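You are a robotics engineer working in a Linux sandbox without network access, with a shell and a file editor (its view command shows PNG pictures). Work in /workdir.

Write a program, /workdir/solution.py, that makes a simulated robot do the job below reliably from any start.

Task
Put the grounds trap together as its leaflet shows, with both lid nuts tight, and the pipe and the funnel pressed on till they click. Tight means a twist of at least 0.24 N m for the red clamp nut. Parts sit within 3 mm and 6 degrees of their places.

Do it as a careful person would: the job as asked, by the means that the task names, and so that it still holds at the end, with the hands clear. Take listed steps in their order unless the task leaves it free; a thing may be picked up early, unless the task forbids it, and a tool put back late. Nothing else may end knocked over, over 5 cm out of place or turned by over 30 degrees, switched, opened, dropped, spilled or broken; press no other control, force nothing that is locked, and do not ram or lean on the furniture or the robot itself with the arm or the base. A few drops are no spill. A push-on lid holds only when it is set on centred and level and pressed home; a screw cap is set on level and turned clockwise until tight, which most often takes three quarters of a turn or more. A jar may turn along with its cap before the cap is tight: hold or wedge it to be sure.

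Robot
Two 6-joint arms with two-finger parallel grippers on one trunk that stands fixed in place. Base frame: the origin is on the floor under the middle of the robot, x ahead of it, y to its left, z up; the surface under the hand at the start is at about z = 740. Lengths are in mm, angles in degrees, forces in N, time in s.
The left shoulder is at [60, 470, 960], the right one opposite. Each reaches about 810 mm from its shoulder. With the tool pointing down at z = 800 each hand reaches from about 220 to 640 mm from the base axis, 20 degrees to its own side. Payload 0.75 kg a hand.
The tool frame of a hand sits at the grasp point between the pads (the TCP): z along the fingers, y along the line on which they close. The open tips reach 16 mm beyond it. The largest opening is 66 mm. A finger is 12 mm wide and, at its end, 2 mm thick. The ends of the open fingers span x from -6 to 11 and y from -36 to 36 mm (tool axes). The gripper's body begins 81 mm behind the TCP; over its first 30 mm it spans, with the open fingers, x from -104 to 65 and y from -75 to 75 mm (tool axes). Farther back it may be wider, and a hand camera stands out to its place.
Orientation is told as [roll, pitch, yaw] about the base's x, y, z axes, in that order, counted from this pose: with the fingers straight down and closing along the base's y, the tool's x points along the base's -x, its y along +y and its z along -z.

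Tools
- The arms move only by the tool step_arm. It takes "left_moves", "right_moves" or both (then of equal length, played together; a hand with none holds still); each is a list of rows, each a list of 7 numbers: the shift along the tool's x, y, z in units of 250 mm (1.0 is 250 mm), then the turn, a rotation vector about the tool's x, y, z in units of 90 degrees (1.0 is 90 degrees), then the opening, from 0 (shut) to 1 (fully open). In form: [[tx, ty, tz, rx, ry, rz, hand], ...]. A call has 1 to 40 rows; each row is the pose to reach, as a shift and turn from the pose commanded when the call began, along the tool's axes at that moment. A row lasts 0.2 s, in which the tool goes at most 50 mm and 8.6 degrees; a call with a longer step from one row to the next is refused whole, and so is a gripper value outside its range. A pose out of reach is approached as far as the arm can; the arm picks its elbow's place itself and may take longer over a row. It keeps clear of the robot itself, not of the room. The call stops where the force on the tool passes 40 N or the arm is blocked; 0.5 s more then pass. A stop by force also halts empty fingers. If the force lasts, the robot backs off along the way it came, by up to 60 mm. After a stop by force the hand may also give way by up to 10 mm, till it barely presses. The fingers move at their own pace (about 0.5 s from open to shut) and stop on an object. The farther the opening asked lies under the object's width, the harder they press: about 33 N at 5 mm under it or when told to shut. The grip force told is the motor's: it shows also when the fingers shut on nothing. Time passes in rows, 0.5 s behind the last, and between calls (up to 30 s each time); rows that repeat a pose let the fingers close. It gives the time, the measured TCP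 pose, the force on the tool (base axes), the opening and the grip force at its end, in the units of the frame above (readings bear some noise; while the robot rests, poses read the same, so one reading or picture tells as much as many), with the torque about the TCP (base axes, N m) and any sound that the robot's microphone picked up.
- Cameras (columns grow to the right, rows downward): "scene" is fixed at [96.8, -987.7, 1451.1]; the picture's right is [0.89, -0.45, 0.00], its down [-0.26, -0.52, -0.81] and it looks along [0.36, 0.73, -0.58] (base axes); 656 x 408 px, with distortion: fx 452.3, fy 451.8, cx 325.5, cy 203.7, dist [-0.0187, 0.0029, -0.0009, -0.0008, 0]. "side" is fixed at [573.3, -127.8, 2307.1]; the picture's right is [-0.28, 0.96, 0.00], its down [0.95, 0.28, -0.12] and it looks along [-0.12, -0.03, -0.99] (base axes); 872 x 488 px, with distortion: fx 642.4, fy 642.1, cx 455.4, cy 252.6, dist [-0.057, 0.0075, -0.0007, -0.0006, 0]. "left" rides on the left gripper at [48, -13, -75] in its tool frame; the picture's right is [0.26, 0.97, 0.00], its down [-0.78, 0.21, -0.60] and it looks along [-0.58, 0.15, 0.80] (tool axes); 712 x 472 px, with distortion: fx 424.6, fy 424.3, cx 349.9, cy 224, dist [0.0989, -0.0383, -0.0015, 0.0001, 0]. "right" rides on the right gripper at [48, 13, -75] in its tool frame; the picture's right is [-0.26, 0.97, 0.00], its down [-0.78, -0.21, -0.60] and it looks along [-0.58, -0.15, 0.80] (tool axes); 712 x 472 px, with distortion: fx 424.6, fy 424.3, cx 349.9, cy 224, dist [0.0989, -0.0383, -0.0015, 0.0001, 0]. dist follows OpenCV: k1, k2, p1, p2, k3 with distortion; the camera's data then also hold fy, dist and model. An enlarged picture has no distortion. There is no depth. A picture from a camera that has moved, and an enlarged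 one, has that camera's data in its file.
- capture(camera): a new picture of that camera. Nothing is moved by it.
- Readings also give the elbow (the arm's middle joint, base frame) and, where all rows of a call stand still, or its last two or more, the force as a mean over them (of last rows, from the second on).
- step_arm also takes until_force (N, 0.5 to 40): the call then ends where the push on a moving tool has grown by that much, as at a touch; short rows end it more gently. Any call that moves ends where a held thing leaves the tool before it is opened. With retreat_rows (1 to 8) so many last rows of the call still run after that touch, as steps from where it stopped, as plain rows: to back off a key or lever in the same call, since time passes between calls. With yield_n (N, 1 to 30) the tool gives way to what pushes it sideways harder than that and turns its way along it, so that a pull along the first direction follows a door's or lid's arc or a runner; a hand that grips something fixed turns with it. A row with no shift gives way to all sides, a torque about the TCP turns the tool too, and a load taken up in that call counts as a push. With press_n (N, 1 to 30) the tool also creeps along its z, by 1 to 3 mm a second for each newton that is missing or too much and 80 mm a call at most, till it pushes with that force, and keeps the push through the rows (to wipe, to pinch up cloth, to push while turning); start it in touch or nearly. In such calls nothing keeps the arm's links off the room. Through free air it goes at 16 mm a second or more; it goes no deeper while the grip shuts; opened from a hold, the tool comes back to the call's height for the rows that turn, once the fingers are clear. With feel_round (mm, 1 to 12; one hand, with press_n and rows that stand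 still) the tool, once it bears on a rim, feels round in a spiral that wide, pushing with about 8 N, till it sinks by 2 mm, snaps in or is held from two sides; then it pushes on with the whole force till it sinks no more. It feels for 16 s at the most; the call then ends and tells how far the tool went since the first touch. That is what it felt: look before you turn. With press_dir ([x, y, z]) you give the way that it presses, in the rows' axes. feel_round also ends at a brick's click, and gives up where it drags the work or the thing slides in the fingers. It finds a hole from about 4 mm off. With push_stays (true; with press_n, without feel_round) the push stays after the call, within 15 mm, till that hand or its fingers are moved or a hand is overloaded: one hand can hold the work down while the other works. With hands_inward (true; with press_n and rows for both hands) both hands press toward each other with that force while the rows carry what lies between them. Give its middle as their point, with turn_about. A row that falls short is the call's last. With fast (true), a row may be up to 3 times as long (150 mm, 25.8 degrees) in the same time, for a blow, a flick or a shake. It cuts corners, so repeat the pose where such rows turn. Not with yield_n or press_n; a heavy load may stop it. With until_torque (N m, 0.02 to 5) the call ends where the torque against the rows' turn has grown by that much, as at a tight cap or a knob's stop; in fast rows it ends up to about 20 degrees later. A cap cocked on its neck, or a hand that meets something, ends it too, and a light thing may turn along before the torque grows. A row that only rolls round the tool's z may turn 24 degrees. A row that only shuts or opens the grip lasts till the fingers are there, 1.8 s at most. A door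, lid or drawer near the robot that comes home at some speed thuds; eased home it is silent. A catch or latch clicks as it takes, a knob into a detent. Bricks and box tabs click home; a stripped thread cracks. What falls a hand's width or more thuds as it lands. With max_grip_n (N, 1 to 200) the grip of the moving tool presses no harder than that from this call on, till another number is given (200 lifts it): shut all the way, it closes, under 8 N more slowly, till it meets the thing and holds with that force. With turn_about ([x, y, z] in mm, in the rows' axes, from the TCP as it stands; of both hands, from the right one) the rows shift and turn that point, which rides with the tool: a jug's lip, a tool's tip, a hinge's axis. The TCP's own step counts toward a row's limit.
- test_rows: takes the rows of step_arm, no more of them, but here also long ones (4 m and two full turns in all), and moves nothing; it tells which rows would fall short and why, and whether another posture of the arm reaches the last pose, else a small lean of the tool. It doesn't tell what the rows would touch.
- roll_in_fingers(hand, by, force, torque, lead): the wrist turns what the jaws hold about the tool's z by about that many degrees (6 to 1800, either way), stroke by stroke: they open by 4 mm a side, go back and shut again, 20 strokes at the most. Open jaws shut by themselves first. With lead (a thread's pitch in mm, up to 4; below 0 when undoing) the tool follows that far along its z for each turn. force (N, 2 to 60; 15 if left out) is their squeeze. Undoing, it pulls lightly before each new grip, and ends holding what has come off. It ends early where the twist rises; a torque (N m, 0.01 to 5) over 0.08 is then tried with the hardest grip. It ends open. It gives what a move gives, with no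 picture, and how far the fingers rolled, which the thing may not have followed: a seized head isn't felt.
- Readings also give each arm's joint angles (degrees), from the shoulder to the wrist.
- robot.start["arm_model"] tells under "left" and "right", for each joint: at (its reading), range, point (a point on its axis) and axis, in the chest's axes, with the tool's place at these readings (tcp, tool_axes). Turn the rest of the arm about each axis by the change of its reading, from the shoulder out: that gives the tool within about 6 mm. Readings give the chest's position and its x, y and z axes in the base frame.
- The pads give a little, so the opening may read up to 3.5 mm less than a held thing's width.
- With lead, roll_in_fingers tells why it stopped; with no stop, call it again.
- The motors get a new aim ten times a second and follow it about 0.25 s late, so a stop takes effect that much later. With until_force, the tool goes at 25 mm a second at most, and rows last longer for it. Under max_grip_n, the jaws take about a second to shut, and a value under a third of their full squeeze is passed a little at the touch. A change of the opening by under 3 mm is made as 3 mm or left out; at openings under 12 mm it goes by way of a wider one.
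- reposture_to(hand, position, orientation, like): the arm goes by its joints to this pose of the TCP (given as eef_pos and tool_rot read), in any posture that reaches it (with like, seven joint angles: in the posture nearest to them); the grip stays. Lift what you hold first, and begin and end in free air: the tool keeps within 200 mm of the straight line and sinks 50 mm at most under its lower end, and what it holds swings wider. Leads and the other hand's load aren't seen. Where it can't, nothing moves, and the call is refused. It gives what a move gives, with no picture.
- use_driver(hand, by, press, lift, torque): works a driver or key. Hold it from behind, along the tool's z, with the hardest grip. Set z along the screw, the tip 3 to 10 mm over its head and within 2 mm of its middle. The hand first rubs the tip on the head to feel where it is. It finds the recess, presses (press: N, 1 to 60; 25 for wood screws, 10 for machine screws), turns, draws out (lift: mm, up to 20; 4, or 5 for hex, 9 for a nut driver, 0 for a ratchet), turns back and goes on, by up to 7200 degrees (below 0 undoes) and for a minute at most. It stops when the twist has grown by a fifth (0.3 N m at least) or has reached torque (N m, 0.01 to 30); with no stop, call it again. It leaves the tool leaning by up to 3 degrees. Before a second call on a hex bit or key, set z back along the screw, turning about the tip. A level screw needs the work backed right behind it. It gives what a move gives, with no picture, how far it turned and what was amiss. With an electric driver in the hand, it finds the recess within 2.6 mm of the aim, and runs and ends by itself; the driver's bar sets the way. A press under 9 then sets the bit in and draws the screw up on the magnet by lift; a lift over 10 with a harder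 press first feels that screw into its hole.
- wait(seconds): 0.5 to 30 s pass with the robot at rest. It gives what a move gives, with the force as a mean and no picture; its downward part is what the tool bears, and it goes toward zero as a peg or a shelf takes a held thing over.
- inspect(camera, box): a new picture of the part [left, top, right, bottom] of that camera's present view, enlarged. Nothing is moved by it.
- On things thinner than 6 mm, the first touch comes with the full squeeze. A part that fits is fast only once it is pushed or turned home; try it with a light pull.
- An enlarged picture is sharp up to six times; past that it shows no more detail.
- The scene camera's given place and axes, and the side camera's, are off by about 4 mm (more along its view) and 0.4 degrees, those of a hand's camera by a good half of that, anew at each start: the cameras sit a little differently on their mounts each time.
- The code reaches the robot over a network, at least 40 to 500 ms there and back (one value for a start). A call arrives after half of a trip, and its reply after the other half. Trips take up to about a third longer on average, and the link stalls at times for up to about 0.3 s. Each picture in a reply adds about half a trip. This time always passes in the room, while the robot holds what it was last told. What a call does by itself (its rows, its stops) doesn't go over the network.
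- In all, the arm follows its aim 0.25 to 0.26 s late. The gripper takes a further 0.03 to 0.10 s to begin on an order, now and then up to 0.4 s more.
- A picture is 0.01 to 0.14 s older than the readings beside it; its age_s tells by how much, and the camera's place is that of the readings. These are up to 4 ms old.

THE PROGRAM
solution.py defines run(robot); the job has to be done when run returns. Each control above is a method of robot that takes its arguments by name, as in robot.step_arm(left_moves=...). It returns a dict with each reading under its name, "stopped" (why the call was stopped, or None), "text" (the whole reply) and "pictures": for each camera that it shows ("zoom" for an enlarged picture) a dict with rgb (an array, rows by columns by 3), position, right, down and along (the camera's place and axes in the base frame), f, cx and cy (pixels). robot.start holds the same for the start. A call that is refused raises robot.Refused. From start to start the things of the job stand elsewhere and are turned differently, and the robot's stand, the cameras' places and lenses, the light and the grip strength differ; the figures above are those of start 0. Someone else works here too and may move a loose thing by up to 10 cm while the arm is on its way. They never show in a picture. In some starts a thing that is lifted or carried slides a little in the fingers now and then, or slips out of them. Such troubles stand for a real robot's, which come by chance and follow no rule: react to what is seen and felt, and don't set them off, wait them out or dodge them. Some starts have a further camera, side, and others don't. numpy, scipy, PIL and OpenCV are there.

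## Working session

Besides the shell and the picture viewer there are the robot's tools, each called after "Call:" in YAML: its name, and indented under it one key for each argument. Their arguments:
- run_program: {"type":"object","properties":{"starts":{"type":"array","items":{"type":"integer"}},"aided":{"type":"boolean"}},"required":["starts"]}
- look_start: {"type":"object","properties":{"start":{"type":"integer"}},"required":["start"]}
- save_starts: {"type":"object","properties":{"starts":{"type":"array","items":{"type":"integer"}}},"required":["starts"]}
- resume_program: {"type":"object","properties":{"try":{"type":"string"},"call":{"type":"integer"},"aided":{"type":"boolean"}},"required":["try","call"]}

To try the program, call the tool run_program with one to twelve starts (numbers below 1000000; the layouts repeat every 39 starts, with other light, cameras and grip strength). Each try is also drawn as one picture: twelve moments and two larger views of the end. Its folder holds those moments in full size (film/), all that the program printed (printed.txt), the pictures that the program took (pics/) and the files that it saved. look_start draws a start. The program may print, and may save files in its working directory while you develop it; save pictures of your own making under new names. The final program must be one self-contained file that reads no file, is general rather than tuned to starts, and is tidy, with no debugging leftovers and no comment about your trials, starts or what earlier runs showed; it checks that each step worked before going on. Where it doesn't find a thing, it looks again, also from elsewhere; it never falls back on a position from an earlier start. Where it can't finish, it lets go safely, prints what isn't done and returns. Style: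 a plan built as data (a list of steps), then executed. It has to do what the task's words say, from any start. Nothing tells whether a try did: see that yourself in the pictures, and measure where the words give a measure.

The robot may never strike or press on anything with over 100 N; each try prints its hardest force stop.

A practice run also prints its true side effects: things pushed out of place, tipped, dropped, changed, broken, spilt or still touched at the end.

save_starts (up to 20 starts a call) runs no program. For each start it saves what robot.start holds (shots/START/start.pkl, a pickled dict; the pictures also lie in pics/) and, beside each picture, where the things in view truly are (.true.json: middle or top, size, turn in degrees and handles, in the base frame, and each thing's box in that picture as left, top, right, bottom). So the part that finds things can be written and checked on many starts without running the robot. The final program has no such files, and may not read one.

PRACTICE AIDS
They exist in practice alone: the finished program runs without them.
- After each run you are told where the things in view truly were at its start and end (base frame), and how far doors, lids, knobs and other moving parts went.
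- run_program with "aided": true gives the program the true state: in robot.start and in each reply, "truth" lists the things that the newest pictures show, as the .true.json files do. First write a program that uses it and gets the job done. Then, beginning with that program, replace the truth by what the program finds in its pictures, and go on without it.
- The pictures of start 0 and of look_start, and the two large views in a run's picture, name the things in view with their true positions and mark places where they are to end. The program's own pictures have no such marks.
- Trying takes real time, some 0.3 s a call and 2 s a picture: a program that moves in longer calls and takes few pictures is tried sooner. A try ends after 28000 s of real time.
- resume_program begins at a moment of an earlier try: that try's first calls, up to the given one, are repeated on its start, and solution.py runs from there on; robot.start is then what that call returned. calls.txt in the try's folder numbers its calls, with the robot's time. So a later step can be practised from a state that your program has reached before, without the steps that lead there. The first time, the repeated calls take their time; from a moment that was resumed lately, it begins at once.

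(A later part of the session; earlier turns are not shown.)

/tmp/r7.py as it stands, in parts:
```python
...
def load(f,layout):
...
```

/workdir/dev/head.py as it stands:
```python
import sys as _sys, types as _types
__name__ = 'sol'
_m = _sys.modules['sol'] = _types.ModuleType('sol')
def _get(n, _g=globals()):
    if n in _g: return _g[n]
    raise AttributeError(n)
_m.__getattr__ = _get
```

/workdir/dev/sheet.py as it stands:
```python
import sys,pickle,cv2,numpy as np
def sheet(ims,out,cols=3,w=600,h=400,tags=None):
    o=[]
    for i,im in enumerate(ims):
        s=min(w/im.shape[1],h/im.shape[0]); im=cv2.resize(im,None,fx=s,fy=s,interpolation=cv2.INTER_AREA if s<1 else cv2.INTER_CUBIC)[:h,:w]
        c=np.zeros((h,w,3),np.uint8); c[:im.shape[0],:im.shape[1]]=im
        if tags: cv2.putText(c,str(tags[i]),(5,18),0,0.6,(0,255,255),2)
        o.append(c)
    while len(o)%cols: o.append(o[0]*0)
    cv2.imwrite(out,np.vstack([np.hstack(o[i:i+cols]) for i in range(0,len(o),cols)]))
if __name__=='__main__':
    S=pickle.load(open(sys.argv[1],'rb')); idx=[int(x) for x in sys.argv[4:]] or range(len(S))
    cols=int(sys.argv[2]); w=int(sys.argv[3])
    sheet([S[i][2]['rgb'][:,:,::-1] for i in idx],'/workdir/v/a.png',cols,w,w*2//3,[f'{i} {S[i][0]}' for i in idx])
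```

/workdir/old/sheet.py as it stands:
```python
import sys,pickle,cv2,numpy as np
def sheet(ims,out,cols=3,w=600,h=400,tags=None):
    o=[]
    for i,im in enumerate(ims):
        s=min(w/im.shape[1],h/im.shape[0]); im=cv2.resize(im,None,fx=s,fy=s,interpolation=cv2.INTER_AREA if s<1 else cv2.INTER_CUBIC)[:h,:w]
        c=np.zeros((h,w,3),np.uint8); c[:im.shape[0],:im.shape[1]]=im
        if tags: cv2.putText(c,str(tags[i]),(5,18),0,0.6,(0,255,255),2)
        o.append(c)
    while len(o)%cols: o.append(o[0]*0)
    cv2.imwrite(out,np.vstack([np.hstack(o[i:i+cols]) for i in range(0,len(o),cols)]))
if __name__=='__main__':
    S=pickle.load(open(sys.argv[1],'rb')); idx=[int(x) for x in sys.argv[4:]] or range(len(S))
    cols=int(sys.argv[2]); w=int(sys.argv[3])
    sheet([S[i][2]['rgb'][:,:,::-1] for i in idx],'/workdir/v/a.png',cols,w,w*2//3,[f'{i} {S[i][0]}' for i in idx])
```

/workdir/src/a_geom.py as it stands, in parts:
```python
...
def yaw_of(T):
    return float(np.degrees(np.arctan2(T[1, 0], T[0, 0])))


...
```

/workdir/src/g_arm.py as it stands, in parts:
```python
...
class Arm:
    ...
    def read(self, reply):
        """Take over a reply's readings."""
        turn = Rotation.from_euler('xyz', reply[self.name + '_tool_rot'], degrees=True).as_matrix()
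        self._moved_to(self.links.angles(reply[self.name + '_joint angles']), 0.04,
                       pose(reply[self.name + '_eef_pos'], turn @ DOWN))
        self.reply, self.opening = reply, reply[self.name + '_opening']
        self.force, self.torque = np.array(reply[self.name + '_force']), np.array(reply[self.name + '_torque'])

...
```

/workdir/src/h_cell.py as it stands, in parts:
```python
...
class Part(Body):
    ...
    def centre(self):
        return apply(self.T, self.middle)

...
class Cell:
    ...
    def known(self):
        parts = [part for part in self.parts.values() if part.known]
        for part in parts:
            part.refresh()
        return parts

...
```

```bash
cd /workdir && cat src/g_arm.py | sed -n 27,362p
```

```text
TROUBLES = (Trouble, ValueError, IndexError)  # the last two: a reckoning came to nothing


def finger_shape(opening):
    """The outline of both fingers in the tool's axes."""
    shape = Shape((-1, 0, 0))
    for side in (-1, 1):
        y = side * opening / 2
        shape.line((-20.6, y + side * 5.5, -40), (-0.7, y, 15), 20, side * Y)
        shape.line((-0.7, y, 15), (9.5, y, 15), 6, -Z)
        shape.line((9.0, y + side * 2.4, 15), (18.1, y + side * 21.8, -30), 16, -Z)
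    return shape


def corners_of(low, high):
    return np.array(list(itertools.product(*zip(low, high))), float)


def finger_hulls(opening):
    """Corners of convex pieces that cover the fingers, in the tool's axes."""
    blade = [(-0.7, 0, 15), (9.5, 0, 15), (9, 2.4, 15), (-26, 7, -55), (22.1, 30.4, -50), (30, 0, -52), (-26, 30, -55)]
    root = [(x, y, z) for x, z in ((33, -55), (29, -49), (-26, -55), (-20, -78), (26, -72)) for y in (1, 34)]
    return [(np.array(corners, float) + Y * opening / 2) * (1, side, 1) for side in (-1, 1) for corners in (blade, root)]


def body_hulls(side):
    """The same for the gripper's rail, its camera, the bracket opposite, and the wrist."""
    bracket = [(x, y, z) for x, z in ((-20, -135), (-70, -140), (-110, -119), (-96, -94), (-20, -113)) for y in (-23, 23)]
    return [corners_of((-21, -75, -102), (21, 75, -76)), corners_of((25, -13 * side - 12, -96), (65, -13 * side + 12, -68)),
            np.array(bracket, float), corners_of((-34, -34, -235), (34, 34, -102))]


def scatter(hull, spacing):
    """Points on the lines between a hull's corners, about so far apart."""
    points = np.vstack([np.linspace(a, b, int(norm(a - b) / spacing) + 2) for a, b in itertools.combinations(hull, 2)])
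    outer = np.abs(points @ ConvexHull(hull).equations[:, :3].T + ConvexHull(hull).equations[:, 3]).min(1) < 0.5
    return thinned(np.vstack([hull, points[outer]]), spacing)


class Friction:
    """How far each joint comes to rest from its aim, by its load and the way it last went."""

    def __init__(self):
        self.terms = np.array([[0, 0, 0.25, 0], [0, 1, 0.75, 0.6], [0, 0, 0.45, 0],
                               [0, 0, 0.25, 0], [0, 0, 0.25, 0], [0, 0, 0.25, 0]], float)
        self.P = np.tile(np.diag([0.3, 0.5, 0.1, 0.15]) ** 2, (6, 1, 1))

    @staticmethod
    def _features(loads, way):
        return np.stack([1 + 0 * loads, loads, -way + 0 * loads, -way * np.abs(loads)], -1)

    def offset(self, loads, way):
        return (self.terms * self._features(loads, way)).sum(-1)

    def learn(self, loads, way, error):
        """A joint that was to stand still tells by its creeping, but less."""
        features, noise = self._features(loads, way), np.where(way, [0.1, 0.25, 0.22, 0.13, 0.17, 0.13], 0.4)
        self.P[:, 0, 0] += 0.05 ** 2
        spread = np.einsum('jab,jb->ja', self.P, features)
        gain = spread / ((spread * features).sum(1) + noise ** 2)[:, None]
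        self.terms += gain * np.clip(error * np.where(way, 1, 2), -1.5, 1.5)[:, None]
        self.P -= gain[:, :, None] * spread[:, None]

    def forget_drift(self):
        self.terms[:, 0] = self.P[:, 0] = self.P[:, :, 0] = 0
        self.P[:, 0, 0] = 0.22 ** 2


class Arm:
    """One arm. Joint angles q are as the motors read; poses are where the fingers truly are."""

    ERRORS = [2.2] * 6 + [0, 0.6, 0.6, 0.25, 0.25, 0] + [0.8] * 3 + [0.25] * 3 + [1.2] * 3 + [0.12] * 3
    WOBBLE = [0.45] * 3 + [0.09] * 3
    STIFFNESS = np.array([2.5, 4.5, 5.5, 1.1, 2.8, 0.3])  # N m for a degree

    def __init__(self, robot, name, beliefs):
        start = robot.start
        self.robot, self.name, self.beliefs = robot, name, beliefs
        self.links, self.friction = Linkage(start['arm_model'][name], start['chest position']), Friction()
        self.side = np.sign(self.links.shoulder[1])
        self.errors, self.wobble = Numbers(beliefs, self.ERRORS), Numbers(beliefs, self.WOBBLE)
        self.q = self.links.angles(start[name + '_joint angles'])
        self.read(start)
        self.commanded, self.in_step = self.links.forward(self.q), False
        self.asked, self.held, self.other, self.sounds = OPEN, None, None, ''
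        self.parked = np.array([20 * self.side, -30, 90, 0, 110, 0])
        self.lens = Lens(start['pictures'][name], np.eye(4))
        self.told_mount = inv(self.links.forward(self.q)) @ camera_pose(start['pictures'][name])
        self.mount = self.measure_mount(start['pictures'][name])
        self.finger_points = np.vstack([scatter(hull, 7) for hull in finger_hulls(0)[2:]])
        self.body_points = np.vstack([scatter(hull, 14) for hull in body_hulls(self.side)])

    def measure_mount(self, picture):
        """The camera's pose on the tool, from where it sees its own fingers."""
        beliefs = Beliefs()
        camera, fingers = Body(beliefs), Body(beliefs, finger_shape(self.opening))
        camera.put(self.told_mount, [3.5] * 3 + [0.25] * 3)
        beliefs.lock(View(picture, camera.locate), fingers, ())
        return camera.value

    def read(self, reply):
        """Take over a reply's readings."""
        turn = Rotation.from_euler('xyz', reply[self.name + '_tool_rot'], degrees=True).as_matrix()
        self._moved_to(self.links.angles(reply[self.name + '_joint angles']), 0.04,
                       pose(reply[self.name + '_eef_pos'], turn @ DOWN))
        self.reply, self.opening = reply, reply[self.name + '_opening']
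        self.force, self.torque = np.array(reply[self.name + '_force']), np.array(reply[self.name + '_torque'])

    def read_picture(self, picture):
        """Take over the pose that a picture of this arm's camera was made from; the joints creep at rest."""
        self._moved_to(self.q, 1.0, camera_pose(picture) @ inv(self.told_mount))

    def _moved_to(self, q, spread, T):
        """Joint angles and the tool's pose together are finer than either."""
        miss = np.r_[gap(self.links.forward(q), T)]
        J, weights = self.links.jacobian(q), np.repeat([0.15, 0.05], 3) ** -2.0
        q = q + np.linalg.solve(J.T @ (J * weights[:, None]) + np.eye(6) / spread ** 2, J.T @ (weights * miss))
        keep = np.exp(-np.abs(q - self.q).max() / 20)
        self.q, self.wobble.value = q, self.wobble.value * keep
        self.beliefs.reset(self.wobble, self.wobble.spread * np.sqrt(1 - keep ** 2), keep)

    def _corrections(self):
        offsets, sag, tool, base = self.errors.value.reshape(4, 6)
        lean = rot(base[3:])
        return (offsets, sag, pose(tool[:3], rot(tool[3:])),
                pose(base[:3] + self.links.shoulder - lean @ self.links.shoulder, lean))

    def _true_chain(self, q):
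        offsets, sag, tool, base = self._corrections()
        loads = self.links.loads(q)
        axes, points, T = self.links.chain(q + offsets + sag * loads)
        T = base @ T @ tool
        return loads, axes, points, pose(T[:3, 3] + self.wobble.value[:3], rot(self.wobble.value[3:]) @ T[:3, :3])

    def locate(self, q=None):
        """The tool's true pose at joint angles q, and its twist for a change in each belief."""
        loads, axes, points, T = self._true_chain(self.q if q is None else q)
        joints, J = np.c_[np.radians(np.cross(points, axes)), axes].T, self.beliefs.no_twist()
        J[:, self.errors.slot] = np.hstack([joints, joints * loads, twists(T[:3, 3], T[:3, :3]), twists(points[0])])
        J[:, self.wobble.slot] = twists(T[:3, 3])
        return T, J

    def tool(self, q=None):
        return self._true_chain(self.q if q is None else q)[-1]

    def locate_camera(self, q):
        T, J = self.locate(q)
        return T @ self.mount, J

    def joints_for(self, T):
        """Joint angles for one true pose or many, and the reach to spare (below 0: out of reach)."""
        offsets, sag, tool, base = self._corrections()
        T = np.array(T)
        T[..., :3, 3] -= self.wobble.value[:3]
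        T[..., :3, :3] = rot(-self.wobble.value[3:]) @ T[..., :3, :3]
        q, spare = self.links.inverse(inv(base) @ T @ inv(tool))
        q = q - offsets - sag * self.links.loads(q - offsets)
        q[..., 5] = wrap(q[..., 5])
        room = np.minimum(q - self.links.low, self.links.high - q).min(-1) - 5
        room = np.minimum(room, np.minimum(q[..., 4] - 15, 110 - np.abs(q[..., 3])))
        return q, np.minimum(np.minimum(spare - 3, 10 * room), 10 * (q[..., 2] - self.links.crook - 9))

    def hand_points(self, opening):
        """Points all over the hand, in the tool's axes."""
        finger = self.finger_points + Y * opening / 2
        return np.vstack([finger, finger * (1, -1, 1), self.body_points])

    def balls(self, q):
        """Centres and radii of balls that cover the arm and its hand."""
        _, points, T = self.links.chain(q + self.errors.value[:6])
        hand = [(0, 0, -15), (0, -40, -75), (0, 40, -75), (45, 0, -90), (-70, 0, -115), (0, 0, -150)]
        centres = np.vstack([np.linspace(points[0], points[2], 6), np.linspace(points[2], points[3], 6), apply(T, hand)])
        return centres, np.array([60] * 7 + [50] * 5 + [45, 55, 55, 40, 50, 60], float)

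    def call(self, control, **arguments):
        try:
            reply = control(**arguments)
        except self.robot.Refused as refusal:
            raise Trouble(f'the robot refused a call: {refusal}') from None
        self.sounds += str(reply.get('heard', ''))
        for arm in (self, self.other):
            arm.read(reply)

    def command(self, poses, **options):
        """One call, with a row for each pose; gives the robot's reason if it stopped."""
        path, steps = [self.commanded, *poses], inv(self.commanded) @ np.array(poses)
        turns = np.unwrap([rotvec(step) for step in steps], period=360, axis=0)
        rows = np.c_[steps[:, :3, 3] / 250, turns / 90, np.full(len(steps), self.asked / OPEN)].tolist()
        self.call(self.robot.step_arm, **{self.name + '_moves': rows}, **options)
        stopped = self.reply['stopped'] or ('out of reach' if 'out of reach' in self.reply['text'] else None)
        self.commanded = path[-1]
        if stopped or 'press_n' in options:
            self.commanded, self.in_step = self._left_at(path, stopped), False
        if self.held and self.asked == 0 and self.opening < self.held.width - 7:
            part, self.held = self.held, None
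            part.rest(part.locate()[0], 0)
            raise Missing(part, 'slipped out of the fingers')
        return stopped

    def send(self, aims, **options):
        """Command the aims (joint angles), a row or more for each."""
        poses = [self.commanded]
        for aim in aims:
            last, T = poses[-1], self.links.forward(aim)
            shift, turn = gap(last, T)
            count = int(max(norm(shift) / 48, norm(turn) / 8.3) / (2.5 if options.get('fast') else 1)) + 1
            poses += [between(last, T, (k + 1) / count) for k in range(count)]
        while len(poses) > 1:
            some = list(itertools.takewhile(lambda T: norm(gap(poses[0], T)[1]) < 170, poses[1:39]))
            corner = bool(options.get('fast')) and len(some) + 1 < len(poses)
            stopped = self.command(some + some[-1:] * 2 * corner, **options)
            if stopped:
                return stopped
            poses = poses[len(some):]
        return None

    def _left_at(self, path, stopped):
        """The commanded pose after a call that stopped or pressed: it lies above the measured one by the arm's sag."""
        aim = self.q - 0.8 * self.friction.offset(self.links.loads(self.q), 0)
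        here = self.links.forward(aim if stopped else aim + self.strain(self.q, -self.force))
        options = [between(a, b, share) for a, b in zip(path, path[1:]) for share in np.linspace(0, 1, 5)]
        return min(options, key=lambda T: norm(gap(T, here)[0])) if 'line' in str(stopped) else here

    def resync(self):
        """In free air, make the robot's commanded pose known again after a stop."""
        if not self.in_step:
            self.friction.forget_drift()
            T = self.links.forward(self.q - self.friction.offset(self.links.loads(self.q), 0))
            angles = Rotation.from_matrix(T[:3, :3] @ DOWN).as_euler('xyz', degrees=True)
            self.call(self.robot.reposture_to, hand=self.name, position=T[:3, 3].tolist(),
                      orientation=angles.tolist(), like=list(self.reply[self.name + '_joint angles']))
            self.commanded, self.in_step = T, True

    def strain(self, q, force):
        """How far the aims have to lie beyond joint angles q for the TCP to exert a force."""
        return np.degrees(np.asarray(force) @ self.links.jacobian(q)[:3]) / 1000 / self.STIFFNESS

    def touches(self):
        return norm(self.force) > 9

    def follow(self, path, free=True, forces=None, **options):
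        """Lead the joints along a path of readings. In free air, they end at ease and teach their friction."""
        aims, last, way = [], self.q, np.zeros(6)
        for q in path:
            moves = np.abs(q - last) > 0.06
            way, last = np.where(moves, np.sign(q - last), way), np.where(moves, q, last)
            aims.append(q - self.friction.offset(self.links.loads(q), way))
        if forces is not None:
            aims = [aim + self.strain(q, force) for aim, q, force in zip(aims, path, forces)]
        loads = self.links.loads(path[-1])
        ease = [path[-1] - self.friction.offset(loads, 0)] * free
        stopped = self.send(aims + [aims[-1]] * 2 + ease, **options)
        if free and not stopped and np.abs(self.q - path[-1]).max() > 4:
            self.in_step, stopped = False, 'it did not follow'
        if free and not stopped and not self.touches():
            self.friction.learn(loads, way, self.q - path[-1])
        return stopped

    def path_to(self, goal, step, start=None):
        """Joint angles along the straight way of the tool to a pose, about step mm apart."""
        here = self.tool(start)
        shift, turn = gap(here, goal)
        count = int(max(norm(shift), 5 * norm(turn)) / step) + 1
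        path, spare = self.joints_for([between(here, goal, (k + 1) / count) for k in range(count)])
        if spare.min() < min(self.joints_for(here)[1], 0) - 25 or np.abs(np.diff(np.vstack([self.q, path]), axis=0)).max() > 60:
            raise Trouble(f'the {self.name} arm cannot reach that far')
        return path

    def glide(self, path):
        stopped = self.follow(path)
        if stopped:
            raise Trouble(f'the {self.name} arm was stopped: {stopped}')

    def move(self, goal, step=20, tolerance=np.inf):
        """Go straight to a pose through free air, and correct till the TCP is within tolerance or meets something."""
        for tries in range(5):
            self.glide(self.path_to(goal, step))
            if self.touches():
                self.ease()
                break
            if norm(gap(goal, self.tool())[0] * SIDEWAYS) < tolerance * (1 + tries / 3):
                break

    def aim(self, goal, points):
        """Line up by the light joints, so that the shoulder alone brings points of the tool to where they are at goal.

        The shoulder and the elbow move in jerks of some millimetres. Gives the joint angles at goal.
        """
        def misses(q):
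            T = self.tool(q)
            shifts = (apply(goal, points) - apply(T, points)) * SIDEWAYS
            return np.r_[shifts.ravel() / np.sqrt(len(points)), 0.7 * gap(T, goal)[1][:2]]
        for tries in range(6):
            J = np.array([misses(self.q) - misses(self.q + turn) for turn in np.eye(6)]).T
            step = np.linalg.solve(J.T @ J + np.diag([1, 0, 1e6, 0.1, 0.1, 0.3]), J.T @ misses(self.q))
            light = self.q + step * (1, 0, 0, 1, 1, 1)
            if tries == 5 or np.abs(apply(self.tool(light) - self.tool(), points) * SIDEWAYS).max() < 0.45 + 0.1 * tries:
                return self.q + step * (0, 1, 0, 0, 0, 0)
            self.glide([light])

    def feel(self, goal, step, force, first=()):
        """Go by some first joint angles and straight on toward a pose, till something pushes back; tells if it did."""
        return bool(self.follow([*first, *self.path_to(goal, step, *first[-1:])], free=False, until_force=force))

    def feel_round(self, force, width):
        """Let the part in the hand seek a hole below it, and sink into that."""
        self.stay(press_n=force, feel_round=width, press_dir=(-self.tool()[2, :3]).tolist())

    def push(self, limit, give):
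        """Push straight down, harder and harder, till something snaps or the tool has sunk by give."""
        start, height, exerted = self.q, self.tool()[2, 3], np.zeros(3)
        way = np.sign(self.strain(start, -Z).round(2))
        for wanted in (*range(8, limit, 4), limit, limit):
            exerted += np.clip(self.force - Z * wanted, -8, 8) * (0.5, 0.5, 0.8)
            aim = start + self.strain(start, exerted) - self.friction.offset(self.links.loads(start), way)
            if 'snap' in self.sounds or height - self.tool()[2, 3] > give or self.send([aim] * 2):
                break
        self.ease()
        return 'snap' in self.sounds

    def stay(self, rows=2, **options):
        """Hold the commanded pose for some rows."""
        return self.command([self.commanded] * rows, **options)

    def ease(self):
        """Stop pushing, and stay put."""
        self.send([self.q - self.friction.offset(self.links.loads(self.q), 0)])

    def roll(self, angle, step=23.5, **options):
        """Let the fingers reach their opening, then roll the wrist alone to an angle, by a step to a row."""
        turns = np.linspace(0, angle - self.q[5], int(abs(angle - self.q[5]) / step) + 2)
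        return self.command([self.commanded @ flat(0, 0, 0, turn) for turn in turns], **options)

    def grip(self, opening):
        self.asked = float(np.clip(opening, 0, OPEN))
        self.stay(max_grip_n=200)
```

```bash
cd /workdir && cat > /tmp/a.py <<'E'
exec(open('/workdir/dev/lib.py').read())
import __main__
L=pickle.load(open('/workdir/runs/045_start2059/log.pkl','rb'))[0]
cell=pickle.load(open('/workdir/runs/045_start2059/cp_504.pkl','rb'))
print('tank',cell.tank.T[:3,3],yaw_of(cell.tank.T))
for p in cell.known(): print(p.name,p.centre())
for n,name,kw,r in L:
    if 502<=n<=507:
        print(n,name,{k:(len(v) if 'moves' in k else v) for k,v in kw.items()},r['stopped'],r['left_eef_pos'],r['left_tool_rot'],r['left_opening'],r['left_force'],r.get('heard'))
        if n==506:
            print([l for l in r['text'].split('\n') if not l.startswith(('left_','right_'))])
            print(np.array(kw['left_moves'])[:,:3]*250)
            print([ (t['name'],t.get('middle') or t.get('centre')) for t in r.get('truth',[])])
E
timeout 100 python3 /tmp/a.py | cut -c1-400
```

```text
tank [288.47  30.31 740.14] -92.22044491926799
tank [288.37  30.37 812.14]
lid [289.06  31.5  887.54]
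basket [291.71 110.11 819.59]
orange baffle [285.88 -20.36 805.68]
white baffle [288.67  45.04 805.78]
funnel [283.87 285.52 804.58]
first nut [ 281.63 -125.29  881.97]
second nut [294.37 186.03 882.65]
standpipe [284.5  -69.05 819.22]
502 step_arm {'left_moves': 7} None [284.8, 282.7, 789.4] [-0.5, -0.8, 118.2] 65.5 [-0.6, 0.6, -1.6] None
503 step_arm {'left_moves': 2, 'max_grip_n': 200} None [284.7, 282.5, 789.6] [-0.5, -0.8, 117.8] 53.8 [0.2, -0.6, 0.6] None
504 step_arm {'left_moves': 9} None [284.9, 282.2, 829.0] [-0.5, -0.6, 117.8] 53.8 [1.9, -1.0, -0.5] None
505 step_arm {'right_moves': 16, 'fast': True} None [284.8, 282.4, 829.2] [-0.5, -0.6, 117.8] 53.8 [1.5, -0.9, -0.1] None
506 step_arm {'left_moves': 30, 'fast': False} stopped in row 7 (left hand): the held thing left the tool; the commanded pose is now the measured one [286.8, 281.0, 980.0] [-0.7, -1.2, 112.5] 0.0 [-0.9, 0.2, -2.2] thud
['time: 1486.5', "left joints allow a turn about the tool's z of: [320.0, -20.0]", 'chest position: [0.0, 0.1, 960.0]', 'chest axes: [[1.0, 0.0, 0.0], [0.0, 1.0, 0.0], [0.0, 0.0, 1.0]]', 'heard: thud', 'stops so far: 1', 'stopped in row 7 (left hand): the held thing left the tool; the commanded pose is now the measured one']
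[[   5.     -1.71  -12.23]
 [   7.41   -3.08  -25.95]
 [  10.46   -5.23  -58.17]
 [  10.02   -5.97  -91.59]
 [   5.75   -5.75 -125.76]
 [  -1.46   -3.6  -158.69]
 [   4.51   -2.11 -149.72]
 [   9.32   -1.12 -150.47]
 [  14.13   -0.05 -151.17]
 [  18.94    1.1  -151.83]
 [  23.75    2.32 -152.44]
 [  28.55    3.63 -153.01]
 [  33.33    5.01 -153.53]
 [  38.11    6.47 -154.01]
 [  42.88    8.01 -154.44]
 [  47.64    9.63 -154.83]
 [  52.38   11.33 -155.17]
 [  57.11   13.11 -155.47]
 [  61.82   14.97 -155.73]
 [  66.51   16.91 -155.94]
 [  71.18   18.93 -156.1 ]
 [  75.82   21.02 -156.22]
 [  80.44   23.2  -156.3 ]
 [  85.04   25.45 -156.33]
 [  89.61   27.78 -156.32]
 [  94.15   30.19 -156.26]
 [  98.66   32.67 -156.16]
 [ 103.14   35.23 -156.02]
 [ 107.59   37.87 -155.83]
 [ 112.     40.59 -155.6 ]]
[('grounds trap tank', [287.0, 29.0, 813.0]), ('white baffle', [287.0, 43.0, 806.0]), ('orange baffle', [285.0, -22.0, 807.0]), ('strainer basket', [290.0, 109.0, 820.0]), ('trap lid', [288.0, 30.0, 888.0]), ('white standpipe', [283.0, -70.0, 819.0]), ('red clamp nut', [293.0, 185.0, 883.0]), ('red clamp nut', [281.0, -127.0, 883.0]), ('blue inlet funnel', [318.0, 214.0, 766.0])]
507 step_arm {'left_moves': 2, 'max_grip_n': 200} None [286.8, 280.6, 980.2] [-0.7, -1.2, 112.5] 16.1 [-1.1, -0.3, -1.1] None
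```

```bash
cd /workdir && cat > /tmp/a.py <<'E'
exec(open('/workdir/dev/lib.py').read())
for f in sorted(glob.glob('/workdir/runs/0[34]*/log.pkl')):
    try: L=pickle.load(open(f,'rb'))[0]
    except Exception as e: continue
    for i,(n,name,kw,r) in enumerate(L):
        if 'left the tool' in str(r.get('stopped')):
            side='left' if 'left_moves' in kw else 'right'
            j=i
            while j>0 and L[j-1][3].get(side+'_opening',0)<66 and L[j-1][3].get(side+'_grasp_force',0)>5: j-=1
            g=L[j][3]
            print(f.split('/')[3],n,r['stopped'][:18],'of',len(kw[side+'_moves']),'grasp at',g[side+'_eef_pos'],g[side+'_opening'],'t %.1f'%(r['time']-g['time']),'lost at',r[side+'_eef_pos'],r.get('heard'))
E
timeout 300 python3 /tmp/a.py | cut -c1-400; sed -n 1,118p src/b_shape.py
```

```text
040_start78 201 stopped in row 2 ( of 2 grasp at [309.4, -35.9, 864.5] 35.6 t 11.3 lost at [311.0, -37.9, 864.9] None
041_start117 268 stopped in row 10  of 20 grasp at [294.4, -256.4, 798.7] 37.7 t 6.4 lost at [321.5, -121.7, 986.0] thud
042_start119 126 stopped in row 10  of 31 grasp at [475.1, 447.5, 760.7] 37.8 t 5.6 lost at [465.1, 400.8, 963.2] thud
042_start119 280 stopped in row 4 ( of 26 grasp at [319.5, 461.9, 811.4] 12.6 t 8.9 lost at [326.0, 462.1, 927.5] None
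045_start2059 506 stopped in row 7 ( of 30 grasp at [284.7, 282.5, 789.6] 53.8 t 9.7 lost at [286.8, 281.0, 980.0] thud
045_start2065 83 stopped in row 6 ( of 36 grasp at [324.8, 363.3, 756.4] 37.3 t 8.7 lost at [330.7, 361.3, 938.2] None


# ----------------------------------------------------------------------------------------------
# Shapes: the edges that a part shows and the solids that hide them
# ----------------------------------------------------------------------------------------------

class Shape:
    """Edges and solids of a part in its own frame; round features stand along its z.

    An edge may have an inward direction: crossing it that way, the picture should change by tone
    (lighter, redder, yellower).
    """

    def __init__(self, tone=(0, 0, 0)):
        self.tone = np.array(tone, float)
        self.marks = np.zeros((0, 10))
        self.boxes, self.cones, self.outlines, self.brows = [], [], [], []

    @staticmethod
    def _line(a, b, count, inward):
        shares = (np.arange(count)[:, None] + 1.0) / (count + 1)
        rest = np.r_[unit(b - a), inward, norm(b - a) / max(count, 1)]
        return np.c_[a + shares * (b - a), np.tile(rest, (count, 1))]

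    def line(self, a, b, count, inward=(0, 0, 0)):
        self.marks = np.vstack([self.marks, self._line(np.array(a, float), np.array(b, float), count, inward)])

    def brow(self, a, b, count, inward):
        """A rounded edge, which shows only from its inward side."""
        self.brows.append(self._line(np.array(a, float), np.array(b, float), count, inward))

    def path(self, corners, counts, side=0):
        """Edges from corner to corner; inward is toward (side 1) or away from (-1) their middle."""
        corners = np.array(corners, float)
        middle = (corners.min(0) + corners.max(0)) / 2
        for a, b, count in zip(corners, corners[1:], counts):
            self.line(a, b, count, side * unit(middle - (a + b) / 2))

    def rectangle(self, x0, x1, y0, y1, z, nx, ny, side=0):
        self.path([(x0, y0, z), (x1, y0, z), (x1, y1, z), (x0, y1, z), (x0, y0, z)], [nx, ny, nx, ny], side)

    def ring(self, x, y, z, radius, count, side=0):
        angles = np.arange(count) * 2 * np.pi / count
        out = np.stack([np.cos(angles), np.sin(angles), 0 * angles], 1)
        lengths = np.full(count, 2 * np.pi * radius / count)
        self.marks = np.vstack([self.marks, np.c_[(x, y, z) + radius * out, np.cross(Z, out), -side * out, lengths]])

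    def box(self, xs, ys, zs):
        self.boxes.append(np.sort([xs, ys, zs], axis=1).T)

    def cone(self, x, y, z0, r0, z1, r1, count=0, side=0):
        """A surface of revolution; with a count, its outline is an edge too."""
        self.cones.append((x, y, z0, r0, z1, r1))
        if count:
            self.outlines.append((x, y, z0, r0, z1, r1, count, side))

    def edges(self, eye):
        """Rows of point, tangent, inward direction and length for all edges as seen from eye."""
        marks = [self.marks] + [brow for brow in self.brows if (eye - brow[0, :3]) @ brow[0, 6:9] > 0]
        for x, y, z0, r0, z1, r1, count, side in self.outlines:
            reach = np.hypot(eye[0] - x, eye[1] - y)
            radius = r0 + (r1 - r0) * (eye[2] - z0) / (z1 - z0)
            for way in (-1, 1) if abs(radius) < reach else ():
                angle = np.arctan2(eye[1] - y, eye[0] - x) + way * np.arccos(radius / reach)
                out = np.array([np.cos(angle), np.sin(angle), 0])
                marks.append(self._line((x, y, z0) + r0 * out, (x, y, z1) + r1 * out, count, -side * out))
        return np.vstack(marks)

    def bounds(self):
        """Lowest and highest corner of the box around the solids."""
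        cones = [[(x - r, y - r, z0), (x + r, y + r, z1)] for x, y, z0, r0, z1, r1 in self.cones for r in (r0, r1)]
        corners = np.reshape(self.boxes + cones, (-1, 3))
        return corners.min(0), corners.max(0)

    def distances(self, points):
        """How far points lie outside the solids (below 0: inside); round ones count as filled."""
        best, points = np.full(len(points), np.inf), np.ascontiguousarray(points.T)
        outs = [np.abs(points - (low + high)[:, None] / 2) - (high - low)[:, None] / 2 for low, high in self.boxes]
        for x, y, z0, r0, z1, r1 in self.cones:
            radius = np.interp(points[2], (z0, z1), (r0, r1))
            outs.append(np.array([np.hypot(points[0] - x, points[1] - y) - radius, np.maximum(z0 - points[2], points[2] - z1)]))
        for out in outs:
            best = np.minimum(best, np.sqrt((np.maximum(out, 0) ** 2).sum(0)) + np.minimum(out.max(0), 0))
        return best

    def may_hide(self, T, points, eye):
        """Whether the shape, at pose T, comes near any line from the points to eye."""
        low, high = self.bounds()
        middle = apply(T, (low + high) / 2) - eye
        rays = unit(points - eye)
        return bool((np.linalg.norm(middle - rays * (rays @ middle)[:, None], axis=1) < norm(high - low) / 2).any())

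    def hides(self, points, eye, grow=-0.2):
        """Whether the solids, grown by so much, lie between each point and eye."""
        hidden = np.zeros(len(points), bool)
        span = np.linalg.norm(eye - points, axis=1)
        rays = (eye - points) / span[:, None]
        with np.errstate(divide='ignore', invalid='ignore'):
            for low, high in self.boxes:
                a, b = (low - grow - points) / rays, (high + grow - points) / rays
                enter, leave = np.minimum(a, b).max(1), np.maximum(a, b).min(1)
                hidden |= (enter < leave) & (leave > 0) & (enter < span)
            for x, y, z0, r0, z1, r1 in self.cones:
                p = points - (x, y, z0)
                if z0 == z1:
                    t = -p[:, 2] / rays[:, 2]
                    radius = np.linalg.norm(p[:, :2] + t[:, None] * rays[:, :2], axis=1)
                    hidden |= (t > 0.6) & (t < span) & (radius > r0 - grow) & (radius < r1 + grow)
                    continue
                slope = (r1 - r0) / (z1 - z0)
                r, dr = r0 + grow + slope * p[:, 2], slope * rays[:, 2]
                a = (rays[:, :2] ** 2).sum(1) - dr * dr
                b = (p[:, :2] * rays[:, :2]).sum(1) - r * dr
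                root = np.sqrt(b * b - a * ((p[:, :2] ** 2).sum(1) - r * r))
                for t in ((-b - root) / a, (-b + root) / a):
                    height = p[:, 2] + t * rays[:, 2]
                    hidden |= (t > 0.6) & (t < span) & (height > -grow) & (height < z1 - z0 + grow)
        return hidden
```

```bash
cd /workdir && grep -n "width\|\.opening" src/k_tank.py; grep -n "for_fitting\|\.grips\|\.stands\|layings" src/*.py | cut -c1-170; cat dev/x_cut.py; tail -32 dev/hook.py
```

```text
142:    dbg('slid', part.name, arm.name, grip[:3, 3], force, len(way), 'miss', np.r_[gap(way[-1] @ grip, arm.tool())], 'F', arm.force, arm.opening)
src/h_cell.py:33:        self.grips, self.turns, self.stands = np.array(grips), np.array(spins(turns)), [pose()]
src/h_cell.py:62:    def layings(self, step):
src/h_cell.py:65:        for stand in self.stands:
src/h_cell.py:106:    pipe.stands += [flip, pose((-35, 0, 19.5), rot(Y * 90))]
src/h_cell.py:118:        parts[-1].stands = [pose(Z * RACK_FLOOR)]
src/i_find.py:65:    for place, laying in itertools.product(places, part.layings(min(700 / radius, 15))):
src/j_hand.py:43:    poses = T @ part.turns[None] @ part.grips[:, None]
src/j_hand.py:50:    holds, costs = part.turns[None, ::len(part.turns) // 12 or 1] @ part.grips[:, None], []
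src/j_hand.py:57:            room = for_fitting(part, part.rooms[key].T).T
src/j_hand.py:69:def for_fitting(part, costs):
src/j_hand.py:79:    return for_fitting(part, np.min(costs, axis=0))
src/j_hand.py:108:    arm, hold = list(cell.arms.values())[side], part.turns[turn] @ part.grips[grip]
src/j_hand.py:122:    in_hand = pose(off[:3, 3] * (1, 0, 1), rot(Y * rotvec(off)[1])) @ inv(part.grips[grip])
src/j_hand.py:125:    part.put(in_hand, [0.8, 0.4, 0.8, 0.6, 1.2, 0.6], holder=arm, pivot=part.grips[grip][:3, 3])
src/j_hand.py:170:    layings = part.layings(45 if part.high[0] < 100 else 20)
src/j_hand.py:171:    spots = np.array([shifted(laying, place) for place in places[cell.on_bench(places)] for laying in layings])
src/m_steps.py:285:            part.seats = [pose((SPIGOT_X, 0, SPIGOT_FOOT)) @ part.stands[int(part.way[2, 2] > 0)]]
src/m_steps.py:292:    q = arm.joints_for(cell.seat(part, part.way) @ part.grips[0] @ pose(-2 * Z))[0]
src/m_steps.py:393:            part.rest(part.T @ part.stands[1], 2)


_fp = find_parts
def _fp_cut(cell):
    try:
        _fp(cell)
    except Trouble as t:
        print(t); raise SystemExit
    for p in cell.known(): dbg('found', p.name, p.centre())
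    if cell.parts['basket'].centre()[1] > 480 and cell.parts['lid'].centre()[1] > -300: raise SystemExit
PLAN[2] = ('find the parts', _fp_cut, None)

def txt(arm):
    return [l[:200] for l in arm.reply['text'].split('\n') if not l.startswith(('left_', 'right_', 'chest', 'time', 'stops so', 'left joints', 'right joints'))]


_cell_init, _run = Cell.__init__, run
def _cell_spy(self, robot):
    CELL[0] = self
    _cell_init(self, robot)
Cell.__init__ = _cell_spy

_carry_out = carry_out
def carry_out(cell, *a):
    checkpoint(cell, 'step %s' % (a,))
    return _carry_out(cell, *a)


def guarded(f, *a):
    try:
        f(*a)
    except SystemExit:
        pass
    except BaseException:
        dbg(_tb.format_exc()); print(_tb.format_exc()[-600:])
    finally:
        c = CELL[0]
        dbg('END', 't=%.0f' % max(a.reply['time'] for a in c.arms.values()), 'pics', c.robot.pics, 'cpu %.0f' % _tm.process_time())
        finish_log()


def run(robot):
    guarded(_run, Spy(robot))
```

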